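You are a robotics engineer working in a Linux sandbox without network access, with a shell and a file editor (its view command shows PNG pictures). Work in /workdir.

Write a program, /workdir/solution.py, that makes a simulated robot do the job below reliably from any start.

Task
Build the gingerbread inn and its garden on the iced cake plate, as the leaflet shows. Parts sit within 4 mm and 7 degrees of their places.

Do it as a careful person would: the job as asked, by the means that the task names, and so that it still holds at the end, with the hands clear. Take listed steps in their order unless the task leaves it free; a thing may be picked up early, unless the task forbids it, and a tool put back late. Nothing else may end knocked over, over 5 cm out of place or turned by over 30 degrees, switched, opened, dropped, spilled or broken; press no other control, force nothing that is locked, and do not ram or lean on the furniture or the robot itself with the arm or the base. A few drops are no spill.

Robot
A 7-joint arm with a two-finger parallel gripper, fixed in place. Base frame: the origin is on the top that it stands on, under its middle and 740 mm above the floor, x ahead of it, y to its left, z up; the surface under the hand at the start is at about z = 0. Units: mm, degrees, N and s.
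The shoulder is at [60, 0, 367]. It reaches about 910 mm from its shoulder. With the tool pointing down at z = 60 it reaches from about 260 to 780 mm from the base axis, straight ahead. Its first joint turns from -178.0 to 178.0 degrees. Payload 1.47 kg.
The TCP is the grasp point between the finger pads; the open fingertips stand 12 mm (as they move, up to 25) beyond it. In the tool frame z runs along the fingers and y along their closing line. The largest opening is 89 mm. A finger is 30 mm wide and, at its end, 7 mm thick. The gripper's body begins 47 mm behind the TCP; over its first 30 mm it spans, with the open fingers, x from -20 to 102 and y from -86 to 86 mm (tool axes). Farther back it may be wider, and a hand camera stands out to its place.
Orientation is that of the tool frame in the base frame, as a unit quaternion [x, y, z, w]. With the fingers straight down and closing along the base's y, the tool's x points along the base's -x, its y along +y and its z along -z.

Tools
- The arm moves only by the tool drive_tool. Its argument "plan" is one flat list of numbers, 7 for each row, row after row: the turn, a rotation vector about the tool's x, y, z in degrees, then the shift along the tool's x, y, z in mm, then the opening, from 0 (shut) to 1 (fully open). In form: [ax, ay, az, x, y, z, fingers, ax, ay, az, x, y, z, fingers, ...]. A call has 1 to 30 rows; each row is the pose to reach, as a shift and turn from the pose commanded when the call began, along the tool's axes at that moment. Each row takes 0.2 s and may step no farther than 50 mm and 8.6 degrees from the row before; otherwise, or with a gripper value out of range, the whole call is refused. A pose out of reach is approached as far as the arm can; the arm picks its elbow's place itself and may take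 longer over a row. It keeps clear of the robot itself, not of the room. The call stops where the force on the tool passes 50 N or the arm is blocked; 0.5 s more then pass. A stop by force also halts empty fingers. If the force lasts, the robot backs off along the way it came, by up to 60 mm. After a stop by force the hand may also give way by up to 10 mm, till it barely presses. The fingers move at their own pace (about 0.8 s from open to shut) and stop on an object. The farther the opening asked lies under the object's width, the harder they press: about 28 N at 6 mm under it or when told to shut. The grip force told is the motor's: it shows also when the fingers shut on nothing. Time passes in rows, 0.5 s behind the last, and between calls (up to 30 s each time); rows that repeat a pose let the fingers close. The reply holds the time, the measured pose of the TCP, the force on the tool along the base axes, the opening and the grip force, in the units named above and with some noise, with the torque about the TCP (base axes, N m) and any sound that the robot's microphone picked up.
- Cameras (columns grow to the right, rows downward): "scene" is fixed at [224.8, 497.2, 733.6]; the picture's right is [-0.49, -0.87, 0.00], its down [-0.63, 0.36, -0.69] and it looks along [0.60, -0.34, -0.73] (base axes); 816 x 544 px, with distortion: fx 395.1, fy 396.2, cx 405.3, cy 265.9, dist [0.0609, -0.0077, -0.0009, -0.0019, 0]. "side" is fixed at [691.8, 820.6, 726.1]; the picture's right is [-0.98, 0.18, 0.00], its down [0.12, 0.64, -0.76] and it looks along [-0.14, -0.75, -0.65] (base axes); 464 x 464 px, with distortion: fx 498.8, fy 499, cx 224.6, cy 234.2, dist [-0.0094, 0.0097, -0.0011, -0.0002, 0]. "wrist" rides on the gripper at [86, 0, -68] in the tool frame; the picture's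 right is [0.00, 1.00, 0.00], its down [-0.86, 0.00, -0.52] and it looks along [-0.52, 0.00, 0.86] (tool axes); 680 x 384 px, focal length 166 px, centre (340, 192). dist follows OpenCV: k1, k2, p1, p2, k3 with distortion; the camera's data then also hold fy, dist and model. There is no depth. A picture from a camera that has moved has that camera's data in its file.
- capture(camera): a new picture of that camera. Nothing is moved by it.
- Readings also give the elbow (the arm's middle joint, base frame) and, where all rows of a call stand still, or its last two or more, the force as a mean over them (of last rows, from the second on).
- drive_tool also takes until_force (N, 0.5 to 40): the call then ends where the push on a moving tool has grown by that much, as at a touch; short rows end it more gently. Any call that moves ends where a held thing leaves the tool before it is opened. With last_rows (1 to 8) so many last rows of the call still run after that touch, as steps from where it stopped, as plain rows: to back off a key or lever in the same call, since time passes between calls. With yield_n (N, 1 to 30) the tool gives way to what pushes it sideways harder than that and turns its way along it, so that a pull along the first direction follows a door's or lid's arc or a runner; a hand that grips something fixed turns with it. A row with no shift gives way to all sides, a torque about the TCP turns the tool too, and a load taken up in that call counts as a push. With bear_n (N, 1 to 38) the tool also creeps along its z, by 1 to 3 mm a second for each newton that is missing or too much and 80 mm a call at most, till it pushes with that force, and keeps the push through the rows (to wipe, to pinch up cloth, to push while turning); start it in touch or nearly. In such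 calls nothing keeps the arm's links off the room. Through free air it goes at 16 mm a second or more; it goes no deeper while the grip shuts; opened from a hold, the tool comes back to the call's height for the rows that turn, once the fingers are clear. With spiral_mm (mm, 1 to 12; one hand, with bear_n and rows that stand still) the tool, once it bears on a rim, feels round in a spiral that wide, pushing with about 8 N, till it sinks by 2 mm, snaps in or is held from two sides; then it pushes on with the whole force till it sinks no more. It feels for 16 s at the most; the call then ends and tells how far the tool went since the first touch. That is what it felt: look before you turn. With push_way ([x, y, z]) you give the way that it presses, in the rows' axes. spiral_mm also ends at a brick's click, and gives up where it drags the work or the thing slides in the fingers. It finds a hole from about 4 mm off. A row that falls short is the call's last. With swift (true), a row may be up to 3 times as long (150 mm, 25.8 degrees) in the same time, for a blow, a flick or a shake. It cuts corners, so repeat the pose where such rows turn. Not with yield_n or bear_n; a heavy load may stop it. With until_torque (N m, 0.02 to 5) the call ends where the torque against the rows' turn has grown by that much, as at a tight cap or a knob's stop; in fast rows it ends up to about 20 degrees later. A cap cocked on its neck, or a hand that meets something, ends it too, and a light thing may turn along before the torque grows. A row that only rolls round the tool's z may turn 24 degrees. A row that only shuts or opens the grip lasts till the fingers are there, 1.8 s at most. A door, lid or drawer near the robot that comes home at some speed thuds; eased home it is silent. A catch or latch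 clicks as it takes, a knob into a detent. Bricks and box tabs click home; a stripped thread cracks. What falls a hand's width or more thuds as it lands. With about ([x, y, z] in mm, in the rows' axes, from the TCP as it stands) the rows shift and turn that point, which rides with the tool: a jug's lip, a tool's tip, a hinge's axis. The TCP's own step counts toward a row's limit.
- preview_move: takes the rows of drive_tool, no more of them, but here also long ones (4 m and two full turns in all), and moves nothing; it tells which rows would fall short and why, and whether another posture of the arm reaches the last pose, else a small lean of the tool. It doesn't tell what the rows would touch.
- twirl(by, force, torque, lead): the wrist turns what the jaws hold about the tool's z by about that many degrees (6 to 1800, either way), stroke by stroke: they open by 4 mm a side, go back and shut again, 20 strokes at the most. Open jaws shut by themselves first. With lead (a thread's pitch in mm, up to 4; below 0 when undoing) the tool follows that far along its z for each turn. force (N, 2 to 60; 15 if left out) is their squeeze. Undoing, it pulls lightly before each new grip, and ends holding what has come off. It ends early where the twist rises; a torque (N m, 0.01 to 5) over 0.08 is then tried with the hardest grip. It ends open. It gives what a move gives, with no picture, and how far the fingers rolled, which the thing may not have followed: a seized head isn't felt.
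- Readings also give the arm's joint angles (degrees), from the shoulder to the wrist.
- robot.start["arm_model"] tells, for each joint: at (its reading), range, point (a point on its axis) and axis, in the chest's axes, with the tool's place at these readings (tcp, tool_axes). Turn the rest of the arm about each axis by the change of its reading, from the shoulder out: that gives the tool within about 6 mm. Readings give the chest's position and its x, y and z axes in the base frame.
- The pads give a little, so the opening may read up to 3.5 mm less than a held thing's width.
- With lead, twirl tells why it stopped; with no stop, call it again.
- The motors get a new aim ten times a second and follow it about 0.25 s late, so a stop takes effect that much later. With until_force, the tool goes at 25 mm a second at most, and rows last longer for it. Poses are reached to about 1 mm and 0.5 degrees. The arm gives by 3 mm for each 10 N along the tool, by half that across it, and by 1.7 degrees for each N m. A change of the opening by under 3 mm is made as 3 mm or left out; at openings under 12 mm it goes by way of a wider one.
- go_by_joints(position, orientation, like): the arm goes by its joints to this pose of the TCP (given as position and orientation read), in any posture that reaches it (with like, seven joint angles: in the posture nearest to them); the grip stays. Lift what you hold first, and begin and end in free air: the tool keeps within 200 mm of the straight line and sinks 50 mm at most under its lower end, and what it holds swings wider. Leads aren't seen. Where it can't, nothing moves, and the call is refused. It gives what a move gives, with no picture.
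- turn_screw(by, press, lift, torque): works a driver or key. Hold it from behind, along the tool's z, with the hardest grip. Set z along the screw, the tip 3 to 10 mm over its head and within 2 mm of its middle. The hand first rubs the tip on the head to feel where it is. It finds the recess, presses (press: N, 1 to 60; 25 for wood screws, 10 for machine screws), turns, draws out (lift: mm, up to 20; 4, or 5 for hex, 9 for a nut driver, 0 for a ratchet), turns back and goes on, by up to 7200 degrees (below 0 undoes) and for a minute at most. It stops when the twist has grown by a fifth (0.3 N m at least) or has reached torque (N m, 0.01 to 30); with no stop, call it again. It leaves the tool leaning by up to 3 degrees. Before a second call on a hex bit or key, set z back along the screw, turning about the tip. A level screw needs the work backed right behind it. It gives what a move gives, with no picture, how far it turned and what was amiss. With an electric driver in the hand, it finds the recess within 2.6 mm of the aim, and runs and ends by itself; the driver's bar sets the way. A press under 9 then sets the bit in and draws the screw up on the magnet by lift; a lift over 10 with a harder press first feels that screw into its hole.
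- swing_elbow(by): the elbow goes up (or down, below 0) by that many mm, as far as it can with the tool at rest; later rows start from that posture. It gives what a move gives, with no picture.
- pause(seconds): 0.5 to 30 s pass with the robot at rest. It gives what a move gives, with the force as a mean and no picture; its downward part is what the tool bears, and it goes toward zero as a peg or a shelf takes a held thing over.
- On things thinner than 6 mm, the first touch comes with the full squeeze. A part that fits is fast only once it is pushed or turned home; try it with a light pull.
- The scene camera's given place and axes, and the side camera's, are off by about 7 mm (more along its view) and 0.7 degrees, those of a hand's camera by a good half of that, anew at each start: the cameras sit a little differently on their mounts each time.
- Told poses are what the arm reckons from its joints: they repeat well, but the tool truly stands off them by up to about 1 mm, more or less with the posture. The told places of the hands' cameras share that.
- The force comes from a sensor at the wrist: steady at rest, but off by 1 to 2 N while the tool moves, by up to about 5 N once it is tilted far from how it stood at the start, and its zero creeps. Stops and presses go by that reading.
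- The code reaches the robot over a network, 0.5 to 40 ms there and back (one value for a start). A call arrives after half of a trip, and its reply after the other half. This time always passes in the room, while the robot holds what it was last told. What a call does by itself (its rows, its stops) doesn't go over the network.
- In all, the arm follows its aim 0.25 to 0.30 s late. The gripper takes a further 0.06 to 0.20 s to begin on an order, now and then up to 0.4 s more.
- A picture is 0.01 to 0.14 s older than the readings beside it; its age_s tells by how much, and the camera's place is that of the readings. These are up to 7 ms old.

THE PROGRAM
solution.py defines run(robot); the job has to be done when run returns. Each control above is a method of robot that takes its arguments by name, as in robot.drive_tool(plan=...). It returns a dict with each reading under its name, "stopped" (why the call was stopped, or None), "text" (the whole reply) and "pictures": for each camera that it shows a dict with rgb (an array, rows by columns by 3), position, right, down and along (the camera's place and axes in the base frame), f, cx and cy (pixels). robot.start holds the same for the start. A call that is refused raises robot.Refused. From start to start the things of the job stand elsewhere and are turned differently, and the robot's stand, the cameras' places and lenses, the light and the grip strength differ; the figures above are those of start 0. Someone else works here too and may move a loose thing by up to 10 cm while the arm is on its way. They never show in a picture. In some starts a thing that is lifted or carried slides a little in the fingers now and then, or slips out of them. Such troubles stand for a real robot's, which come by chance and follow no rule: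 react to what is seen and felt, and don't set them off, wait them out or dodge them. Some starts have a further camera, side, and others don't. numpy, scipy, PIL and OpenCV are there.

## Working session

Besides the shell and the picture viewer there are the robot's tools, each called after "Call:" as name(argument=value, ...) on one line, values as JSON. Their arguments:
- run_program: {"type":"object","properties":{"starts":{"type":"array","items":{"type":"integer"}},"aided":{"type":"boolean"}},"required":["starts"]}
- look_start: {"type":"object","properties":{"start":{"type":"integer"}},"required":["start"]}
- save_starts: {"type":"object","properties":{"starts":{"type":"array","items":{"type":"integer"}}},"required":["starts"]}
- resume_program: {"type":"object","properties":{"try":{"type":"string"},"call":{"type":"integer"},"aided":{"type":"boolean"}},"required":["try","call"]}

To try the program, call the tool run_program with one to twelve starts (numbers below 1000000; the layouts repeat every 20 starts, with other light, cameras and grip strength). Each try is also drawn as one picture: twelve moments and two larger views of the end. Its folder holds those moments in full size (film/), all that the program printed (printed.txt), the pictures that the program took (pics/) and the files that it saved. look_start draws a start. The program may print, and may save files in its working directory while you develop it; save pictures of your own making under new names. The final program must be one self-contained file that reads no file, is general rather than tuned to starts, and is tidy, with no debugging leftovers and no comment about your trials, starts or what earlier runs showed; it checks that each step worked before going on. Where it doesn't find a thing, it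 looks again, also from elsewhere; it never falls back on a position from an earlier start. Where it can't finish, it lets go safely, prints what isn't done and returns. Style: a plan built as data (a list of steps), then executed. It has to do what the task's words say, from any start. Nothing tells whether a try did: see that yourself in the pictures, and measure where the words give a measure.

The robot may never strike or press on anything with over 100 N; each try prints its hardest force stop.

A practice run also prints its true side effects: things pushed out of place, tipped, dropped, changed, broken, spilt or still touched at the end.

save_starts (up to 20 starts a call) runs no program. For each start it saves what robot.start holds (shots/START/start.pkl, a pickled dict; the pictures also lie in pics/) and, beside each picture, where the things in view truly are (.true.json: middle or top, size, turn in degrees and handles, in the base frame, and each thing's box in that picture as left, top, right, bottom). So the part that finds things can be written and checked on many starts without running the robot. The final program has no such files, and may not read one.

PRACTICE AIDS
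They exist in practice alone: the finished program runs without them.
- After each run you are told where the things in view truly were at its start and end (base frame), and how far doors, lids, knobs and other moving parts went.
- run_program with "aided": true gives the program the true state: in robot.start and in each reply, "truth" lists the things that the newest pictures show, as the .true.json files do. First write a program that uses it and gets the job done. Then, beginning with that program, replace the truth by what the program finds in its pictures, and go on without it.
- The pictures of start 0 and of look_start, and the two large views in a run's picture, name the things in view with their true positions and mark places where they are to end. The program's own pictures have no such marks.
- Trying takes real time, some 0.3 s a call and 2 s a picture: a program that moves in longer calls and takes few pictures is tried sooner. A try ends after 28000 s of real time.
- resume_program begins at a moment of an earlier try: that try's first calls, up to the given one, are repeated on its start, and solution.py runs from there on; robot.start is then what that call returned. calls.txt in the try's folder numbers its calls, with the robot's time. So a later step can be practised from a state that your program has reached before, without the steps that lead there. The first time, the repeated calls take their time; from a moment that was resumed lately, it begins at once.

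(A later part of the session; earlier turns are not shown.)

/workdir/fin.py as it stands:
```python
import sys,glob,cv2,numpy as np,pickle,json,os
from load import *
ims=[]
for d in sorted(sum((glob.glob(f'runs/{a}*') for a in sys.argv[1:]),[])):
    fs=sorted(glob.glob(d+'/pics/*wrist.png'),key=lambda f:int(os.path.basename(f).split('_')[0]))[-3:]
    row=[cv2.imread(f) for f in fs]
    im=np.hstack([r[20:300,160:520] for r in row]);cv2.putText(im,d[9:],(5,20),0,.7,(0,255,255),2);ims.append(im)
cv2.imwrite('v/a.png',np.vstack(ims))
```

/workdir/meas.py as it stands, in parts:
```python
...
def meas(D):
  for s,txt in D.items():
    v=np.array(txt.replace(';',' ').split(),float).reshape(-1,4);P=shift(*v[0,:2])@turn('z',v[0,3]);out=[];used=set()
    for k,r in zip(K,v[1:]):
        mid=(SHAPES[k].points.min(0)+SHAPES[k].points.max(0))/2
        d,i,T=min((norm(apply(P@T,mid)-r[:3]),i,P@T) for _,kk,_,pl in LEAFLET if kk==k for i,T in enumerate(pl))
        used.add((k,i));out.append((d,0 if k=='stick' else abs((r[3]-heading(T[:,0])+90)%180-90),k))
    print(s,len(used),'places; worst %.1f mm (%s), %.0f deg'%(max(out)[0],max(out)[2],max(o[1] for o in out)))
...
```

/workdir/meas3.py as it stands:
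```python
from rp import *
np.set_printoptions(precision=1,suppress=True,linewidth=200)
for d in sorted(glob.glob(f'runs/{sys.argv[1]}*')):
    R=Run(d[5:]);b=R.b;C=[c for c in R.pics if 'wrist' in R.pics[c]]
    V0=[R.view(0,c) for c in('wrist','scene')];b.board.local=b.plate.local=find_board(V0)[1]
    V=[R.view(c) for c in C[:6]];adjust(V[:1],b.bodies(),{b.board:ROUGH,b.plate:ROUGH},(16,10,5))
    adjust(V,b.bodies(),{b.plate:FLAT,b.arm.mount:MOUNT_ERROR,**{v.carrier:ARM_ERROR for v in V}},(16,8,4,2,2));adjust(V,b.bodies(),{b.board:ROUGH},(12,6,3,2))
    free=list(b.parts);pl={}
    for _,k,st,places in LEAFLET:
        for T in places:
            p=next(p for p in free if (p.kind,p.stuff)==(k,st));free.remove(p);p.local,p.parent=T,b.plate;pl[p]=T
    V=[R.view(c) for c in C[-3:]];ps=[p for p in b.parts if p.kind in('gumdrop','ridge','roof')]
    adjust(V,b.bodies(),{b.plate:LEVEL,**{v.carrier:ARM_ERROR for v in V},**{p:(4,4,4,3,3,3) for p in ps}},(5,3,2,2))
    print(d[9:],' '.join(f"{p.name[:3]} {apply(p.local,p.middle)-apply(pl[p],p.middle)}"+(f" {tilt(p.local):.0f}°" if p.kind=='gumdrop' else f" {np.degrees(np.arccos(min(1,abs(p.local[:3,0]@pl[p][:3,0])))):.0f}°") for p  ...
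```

```bash
cd /workdir; export OMP_NUM_THREADS=1; cmp solution.py final_v10.py && echo same; cat > m36.py <<'E'
from meas import *
meas({
132:"559 9 29 140;578 -53 60 -130;565 16 93 140;505 8 126 -130;624 -103 68 -130;624 -103 76 140;547 143 48 140;494 18 60 50;507 -53 93 140;567 -44 126 -130;436 53 68 -130;435 54 76 140;694 22 48 -40;485 122 61 -40;641 65 60 -163;598 101 60 -145",
133:"357 -374 29 5;298 -345 60 -85;357 -385 93 6;312 -343 126 -85;231 -341 68 -85;231 -341 76 -175;461 -460 48 5;408 -334 60 -85;349 -295 93 5;393 -336 126 95;474 -317 68 -85;474 -318 76 5;271 -479 48 -175;488 -401 61 5;339 -472 60 36;394 -466 60 80",
134:"333 -377 29 -2;279 -340 60 -92;332 -387 93 178;293 -341 126 88;212 -327 68 -93;212 -327 76 177;423 -476 48 -2;389 -345 60 -92;336 -298 93 -2;375 -344 126 88;456 -338 68 -92;457 -338 76 -2;234 -469 48 177;459 -423 61 -2;301 -471 60 28;356 -474 60 73",
135:"330 -397 29 2;273 -363 60 -89;329 -407 93 2;287 -364 126 92;206 -355 68 -88;206 -355 76 -179;428 -490 48 2;383 -360 60 -88;327 -316 93 -178;368 -360 126 -88;450 -348 68 -88;449 -348 76 2;237 -495 48 1;459 -433 61 2;305 -493 60 32;360 -491 60 77",
136:"579 95 29 141;600 33 60 51;586 102 93 141;526 92 126 -129;646 -17 68 -129;645 -16 76 141;565 230 48 141;515 102 60 51;530 32 93 141;589 40 126 -129;457 136 68 -129;456 136 76 -39;714 109 48 141;506 205 61 -39;662 151 60 -174;618 186 60 -144",
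137:"388 348 29 87;351 296 60 -3;398 348 93 87;352 310 126 -3;337 229 68 -3;337 229 76 87;489 437 48 87;357 406 60 -3;309 353 93 87;354 391 126 -3;350 473 68 -3;350 473 76 87;479 249 48 87;435 474 61 87;483 315 60 87;485 371 60 117",
138:"412 -360 29 1;356 -326 60 -89;413 -370 93 1;371 -326 126 -89;289 -318 68 -89;288 -318 76 2;510 -453 48 1;466 -324 60 -89;411 -281 93 1;452 -324 126 91;533 -311 68 -89;533 -312 76 2;320 -458 48 1;542 -397 61 1;387 -457 60 31;442 -454 60 2",
139:"585 12 29 131;595 -51 60 41;592 19 93 131;532 20 126 -139;632 -108 68 -139;632 -108 76 131;595 147 48 131;523 31 60 41;525 -40 93 132;586 -41 126 -139;471 75 68 -139;470 75 76 -49;720 4 48 131;531 135 61 -49;676 55 60 176;639 97 60 -154"})
E
python3 m36.py; python3 meas3.py 036; python3 fin.py 036; grep -il "thud\|crack" runs/03[56]*/calls.txt runs/03[56]*/printed.txt; head -3 runs/036_start132/calls.txt | cut -c1-200; grep -H . runs/03[56]*/printed.txt
```

```text
same
132 15 places; worst 1.9 mm (pointed fir), 0 deg
133 15 places; worst 2.2 mm (roof), 1 deg
134 15 places; worst 2.3 mm (split fir), 1 deg
135 15 places; worst 1.9 mm (roof), 1 deg
136 15 places; worst 2.1 mm (sign), 0 deg
137 15 places; worst 2.1 mm (roof), 0 deg
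138 15 places; worst 1.8 mm (pointed fir), 1 deg
139 15 places; worst 2.3 mm (split fir), 1 deg
start132 roo [-1.1 -0.1  1.2] 1° roo [0.3 0.3 1.4] 0° rid [-0.6  1.2  2.1] 0° yel [ 0.5 -0.  -1.1] 1° ora [-0.8 -0.3 -0.7] 0° red [ 0.9 -0.4 -1.8] 0° pur [ 0.   0.1 -1.7] 0°
start133 roo [-1.4 -0.3  1. ] 0° roo [-0.3  0.   0.9] 0° rid [-0.6 -1.2  1.7] 0° yel [-0.2 -0.3 -0.8] 1° ora [-0.5 -0.3 -0.3] 0° red [ 0.2 -0.2 -0.5] 0° pur [-0.4 -0.3 -1.3] 1°
start134 roo [-1.1  0.1  0.6] 0° roo [ 0.6 -0.4  0.6] 0° rid [-0.2 -1.3  2.3] 0° yel [ 0.5  0.1 -2.6] 1° ora [-0.1 -0.5 -2.5] 2° red [ 1.1  0.  -2. ] 1° pur [ 0.1 -0.6 -2. ] 1°
start135 roo [-1.4  0.6  1.1] 0° roo [-0.3 -0.9  1.2] 0° rid [-0.5 -0.8  2.2] 0° yel [ 0.2 -0.4 -0.3] 1° ora [ 0.4 -0.5 -1.1] 1° red [ 0.8  0.2 -0.9] 1° pur [-0.8  0.4 -1.3] 1°
start136 roo [-1.3  0.2  1. ] 0° roo [0.  1.6 1.3] 0° rid [-0.5 -0.7  1.8] 0° yel [-0.4 -0.4 -2.1] 1° ora [-0.9 -0.3 -0.8] 1° red [ 0.3 -0.4 -1.8] 1° pur [-0.4  0.1 -2. ] 1°
start137 roo [-0.5  1.8  1. ] 0° roo [ 0.6 -0.4  0.5] 0° rid [ 0.3 -1.3  1.7] 0° yel [ 0.6  0.3 -1.5] 0° ora [ 0.9 -0.5 -1.8] 1° red [-0.9 -0.5 -1.4] 1° pur [-0.6  0.3 -1. ] 0°
start138 roo [-0.7  0.2  0.4] 0° roo [ 0.9 -0.1  0.4] 1° rid [ 0.2 -0.9  2.2] 0° yel [ 0.8  0.2 -2.4] 2° ora [ 0.7 -0.1 -2.1] 1° red [ 0.9 -0.4 -0.8] 1° pur [-0.4  0.5 -2.3] 0°
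start139 roo [-0.8  0.4  0.8] 0° roo [ 0.4 -0.1  1.1] 0° rid [-0.8 -0.5  3. ] 1° yel [ 0.3 -0.6 -1.1] 0° ora [-0.4  0.4 -0.7] 1° red [ 0.4 -0.7 -1.6] 1° pur [-0.4 -0.6  0.3] 0°
1 7.0 s drive_tool
2 8.4 s drive_tool
3 8.4 s capture
runs/035_start120/printed.txt:With 5 of 20 parts in place: the roof didn't go home.
runs/035_start122/printed.txt:With 3 of 20 parts in place: the gable didn't go home.
runs/035_start122/printed.txt:With 13 of 20 parts in place: a part isn't where it was.
runs/035_start122/printed.txt:With 14 of 20 parts in place: the red gumdrop has left the fingers.
runs/035_start123/printed.txt:With 13 of 20 parts in place: a part isn't where it was.
runs/035_start124/printed.txt:With 12 of 20 parts in place: a part isn't where it was.
runs/035_start125/printed.txt:With 13 of 20 parts in place: a part isn't where it was.
runs/035_start128/printed.txt:With 4 of 20 parts in place: the roof has left the fingers.
runs/036_start132/printed.txt:With 4 of 20 parts in place: the roof didn't go home.
runs/036_start132/printed.txt:With 4 of 20 parts in place: the roof didn't go home.
runs/036_start135/printed.txt:With 16 of 20 parts in place: the fence didn't go home.
```

View /workdir/runs/036_start132/film.png

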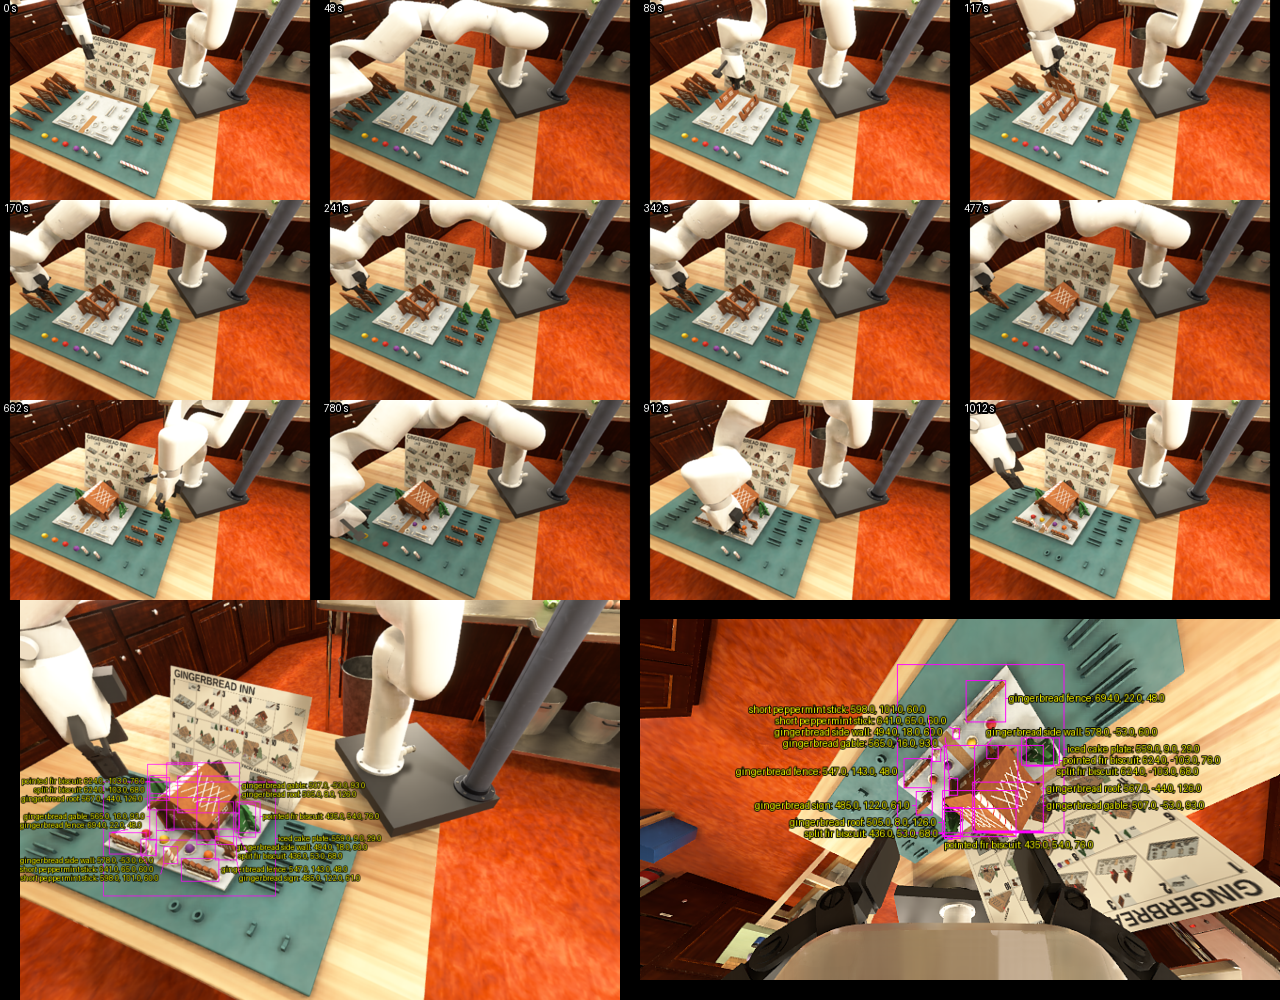

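View /workdir/v/a.png

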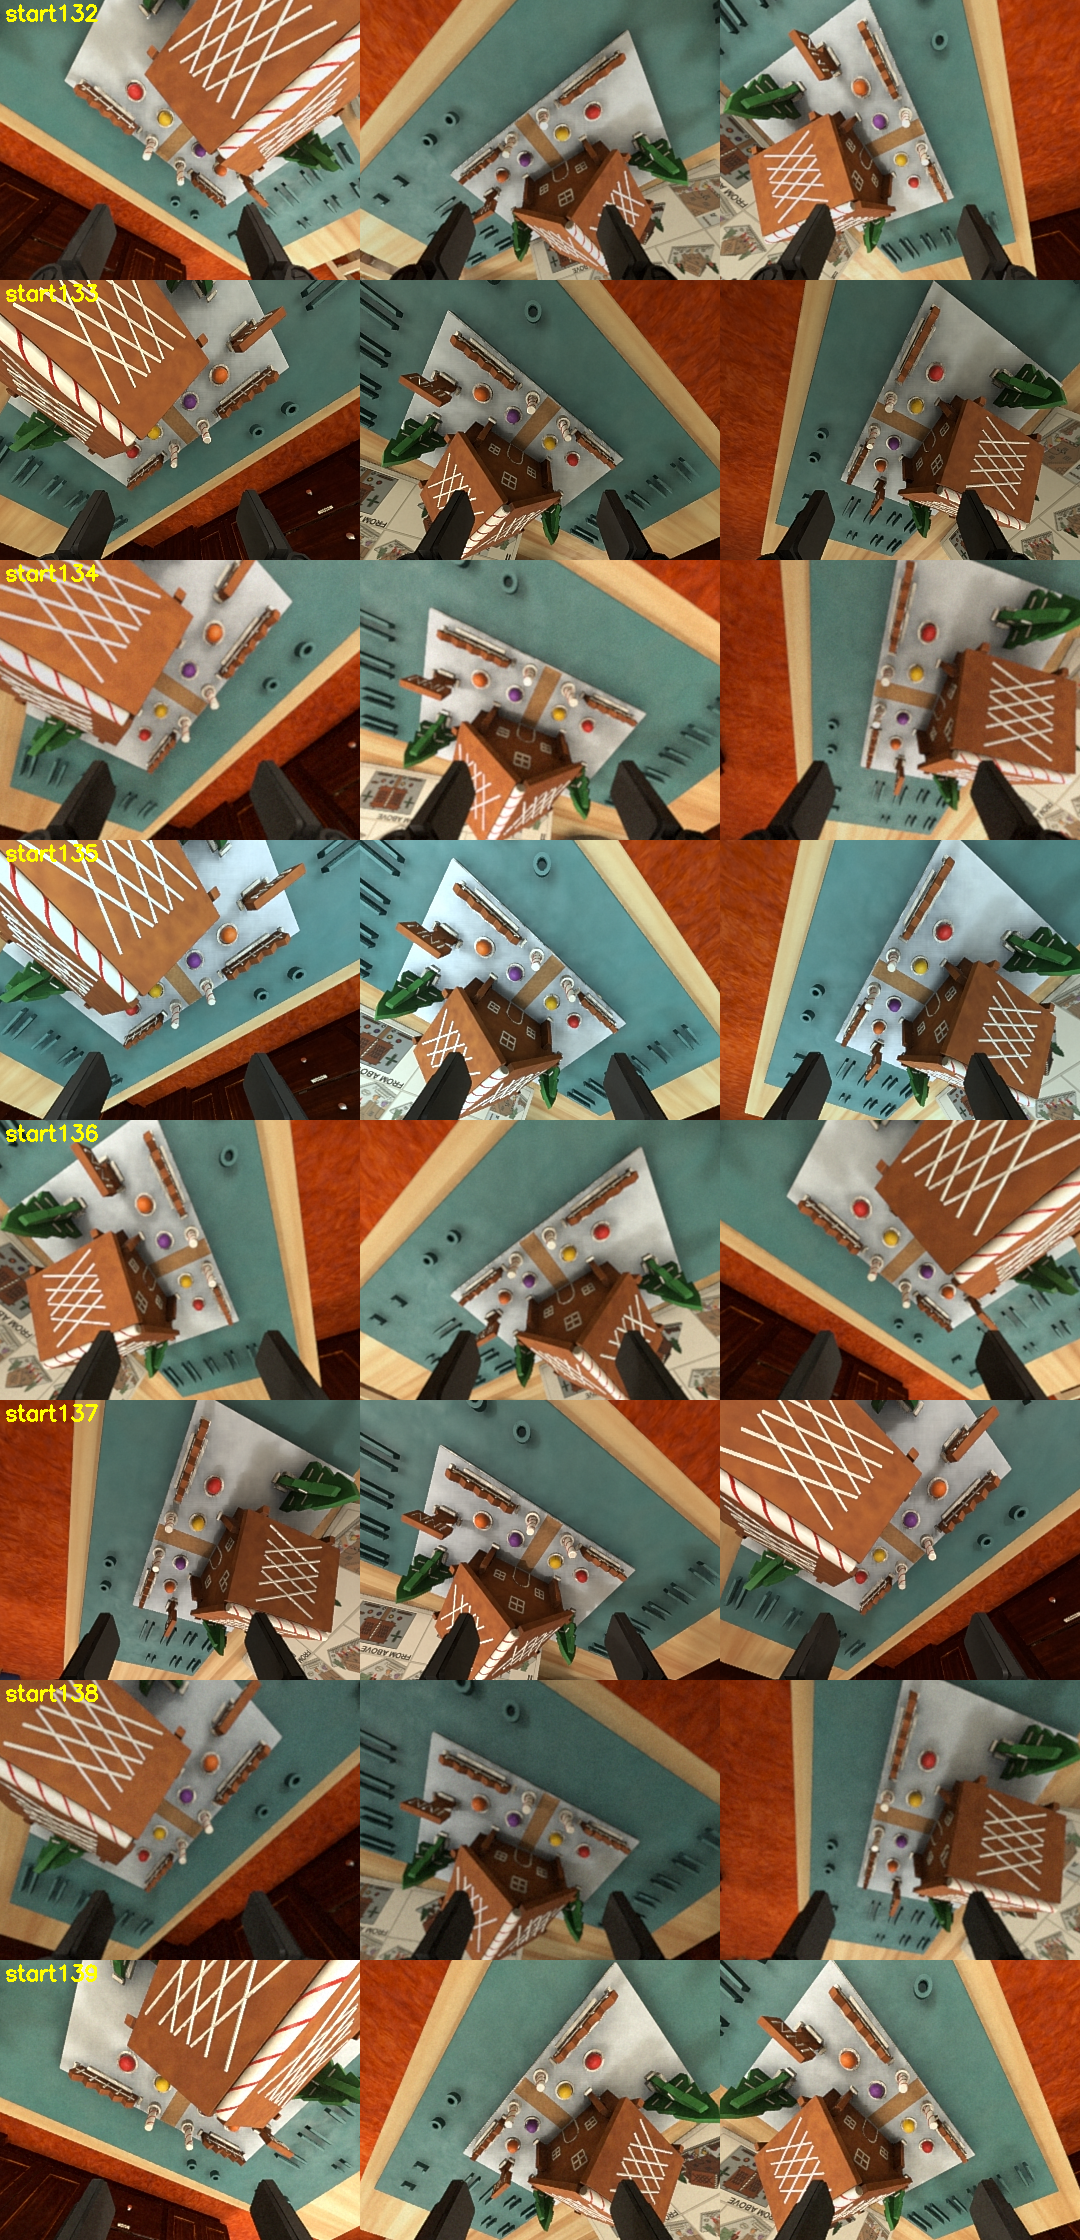

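```bash
cd /workdir; python3 - <<'E'
import glob,os,cv2,numpy as np
def pics(r): return sorted(glob.glob(f'runs/{r}/pics/*wrist.png'),key=lambda f:int(os.path.basename(f).split('_')[0]))[1:]
def row(r,idx):
    P=pics(r);out=[]
    for i in idx:
        im=cv2.imread(P[i])[40:320,180:500].copy();cv2.putText(im,f'{r[9:]} #{i}',(5,20),0,.6,(0,255,255),2);out.append(im)
    return np.hstack(out)
k=lambda n:6+4*n+3*min(2,max(0,n-9))
rows=[row('035_start120',range(k(5),k(5)+5)),row('036_start132',range(k(4),k(4)+5)),row('036_start136',range(k(4),k(4)+5)),row('035_start122',range(k(3),k(3)+5)),row('035_start128',range(k(4),k(4)+5)),row('036_start135',range(k(16),k(16)+5))]
cv2.imwrite('v/b.png',np.vstack(rows))
rows=[row('035_start123',range(k(13),k(13)+5)),row('035_start124',range(k(12),k(12)+5)),row('035_start125',range(k(13),k(13)+5))]+[row('035_start122',range(k(13)+a,k(13)+a+5)) for a in (7,20,25)]
cv2.imwrite('v/c.png',np.vstack(rows))
E
```

```text
(no output)
```

View /workdir/v/b.png

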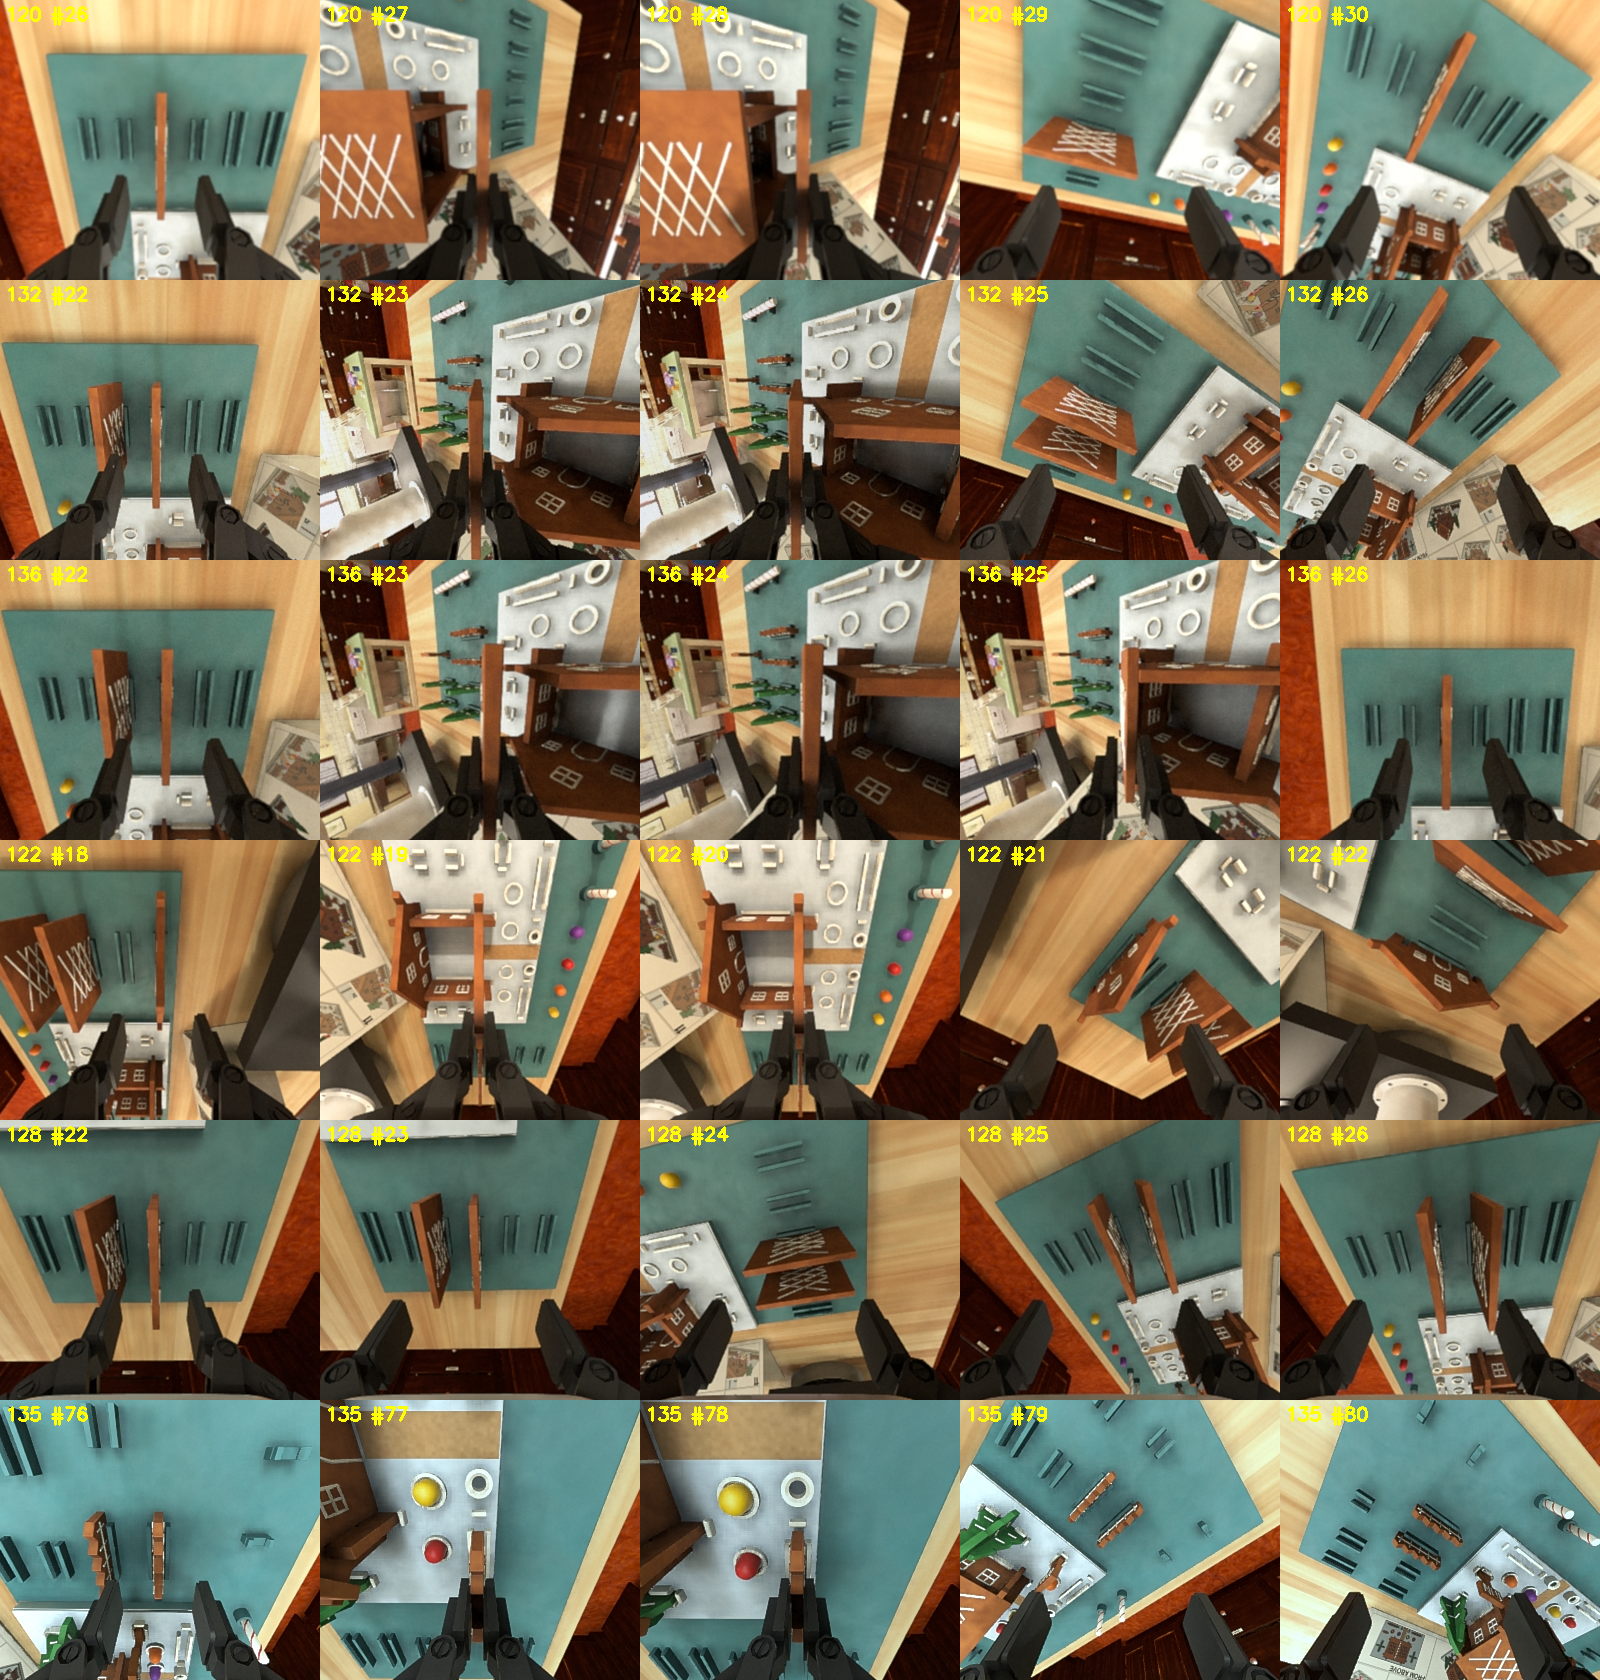

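View /workdir/v/c.png

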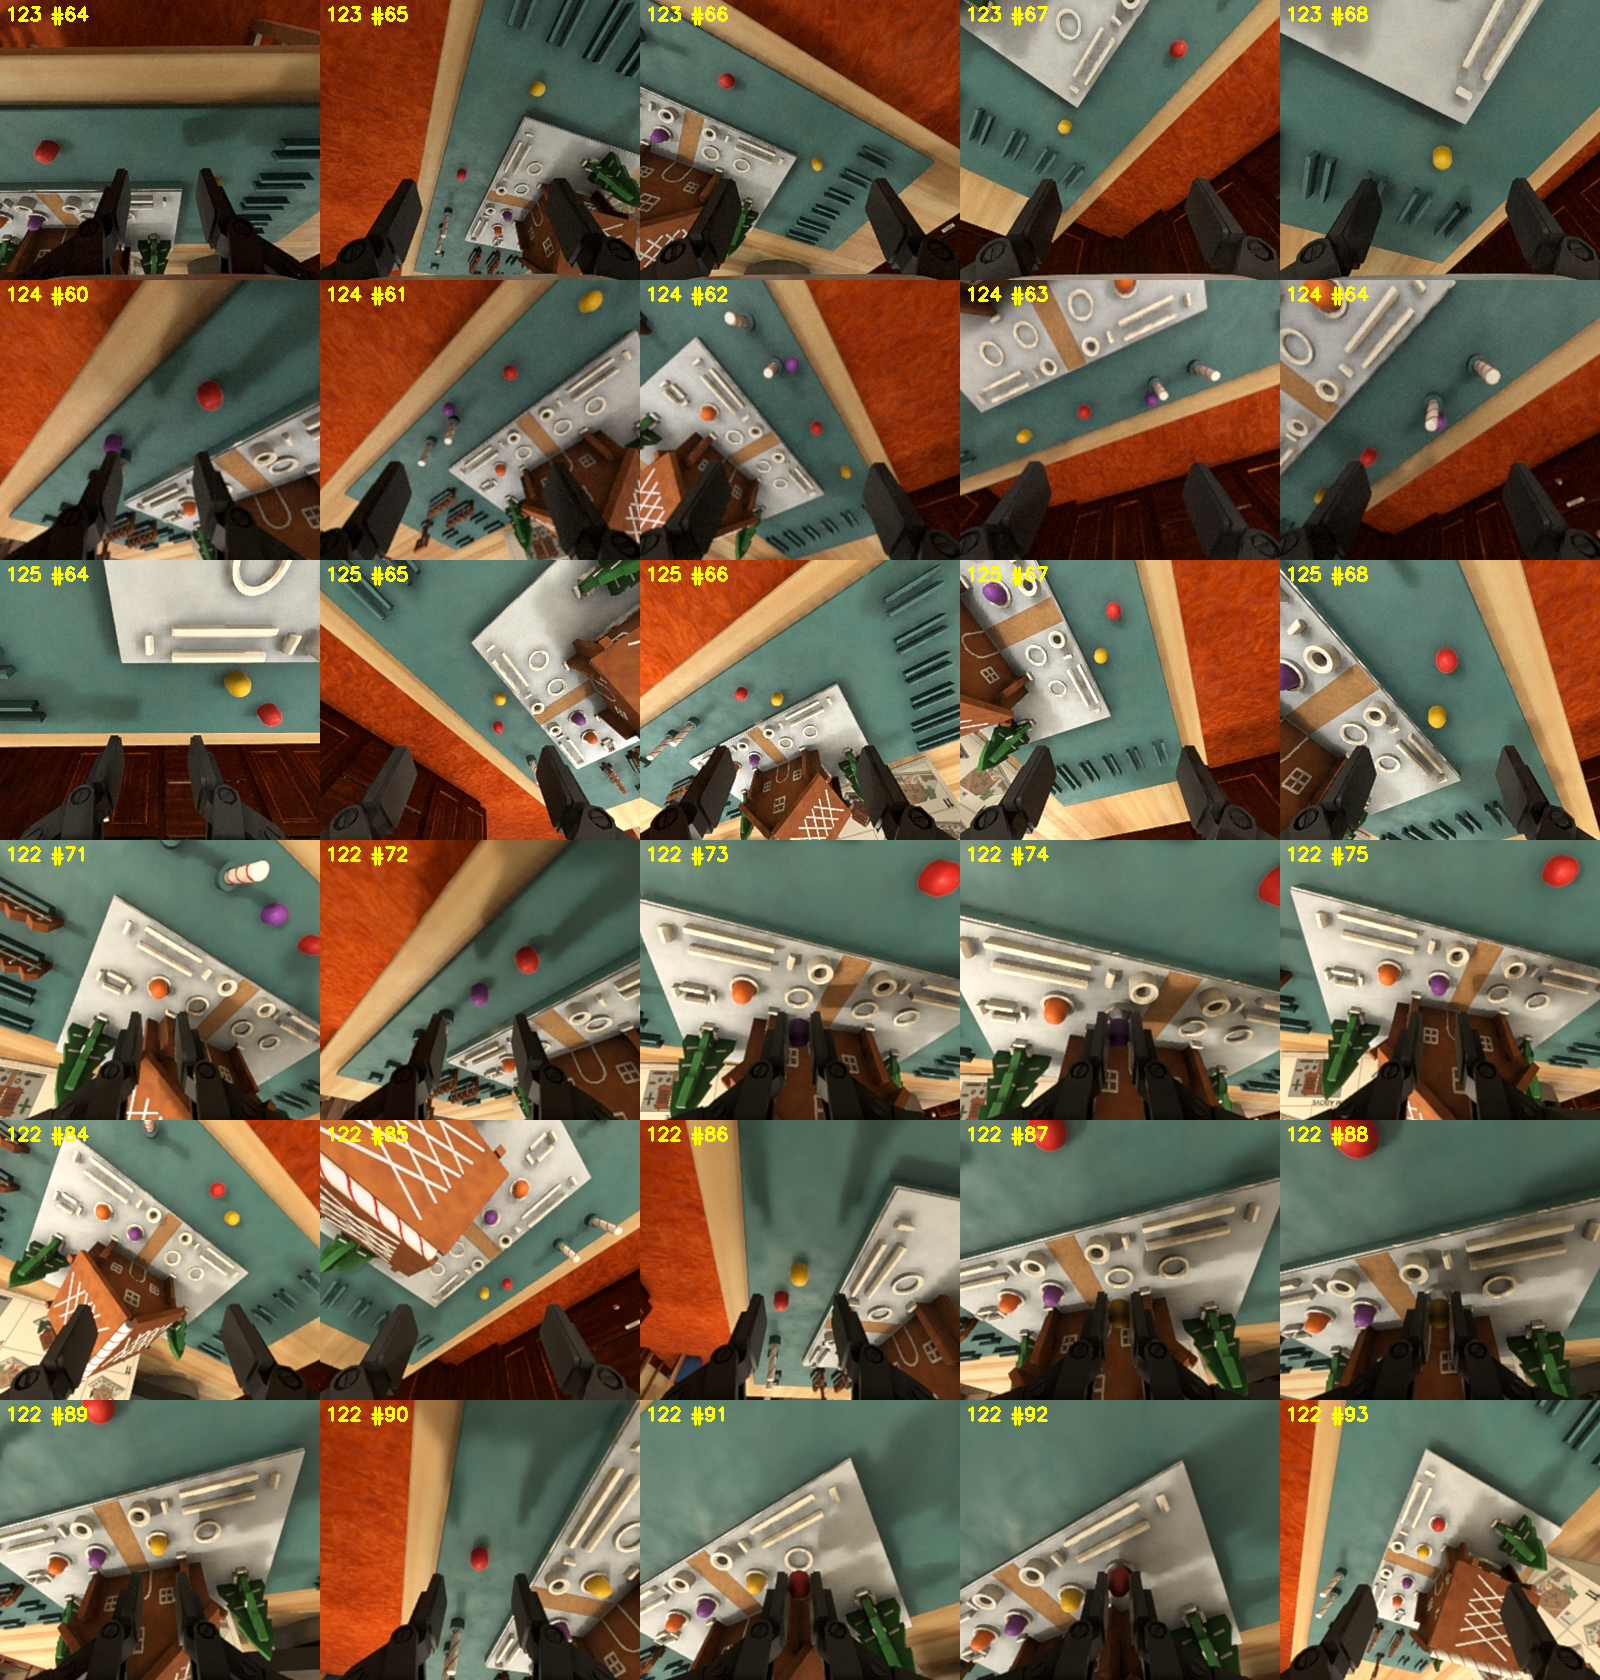

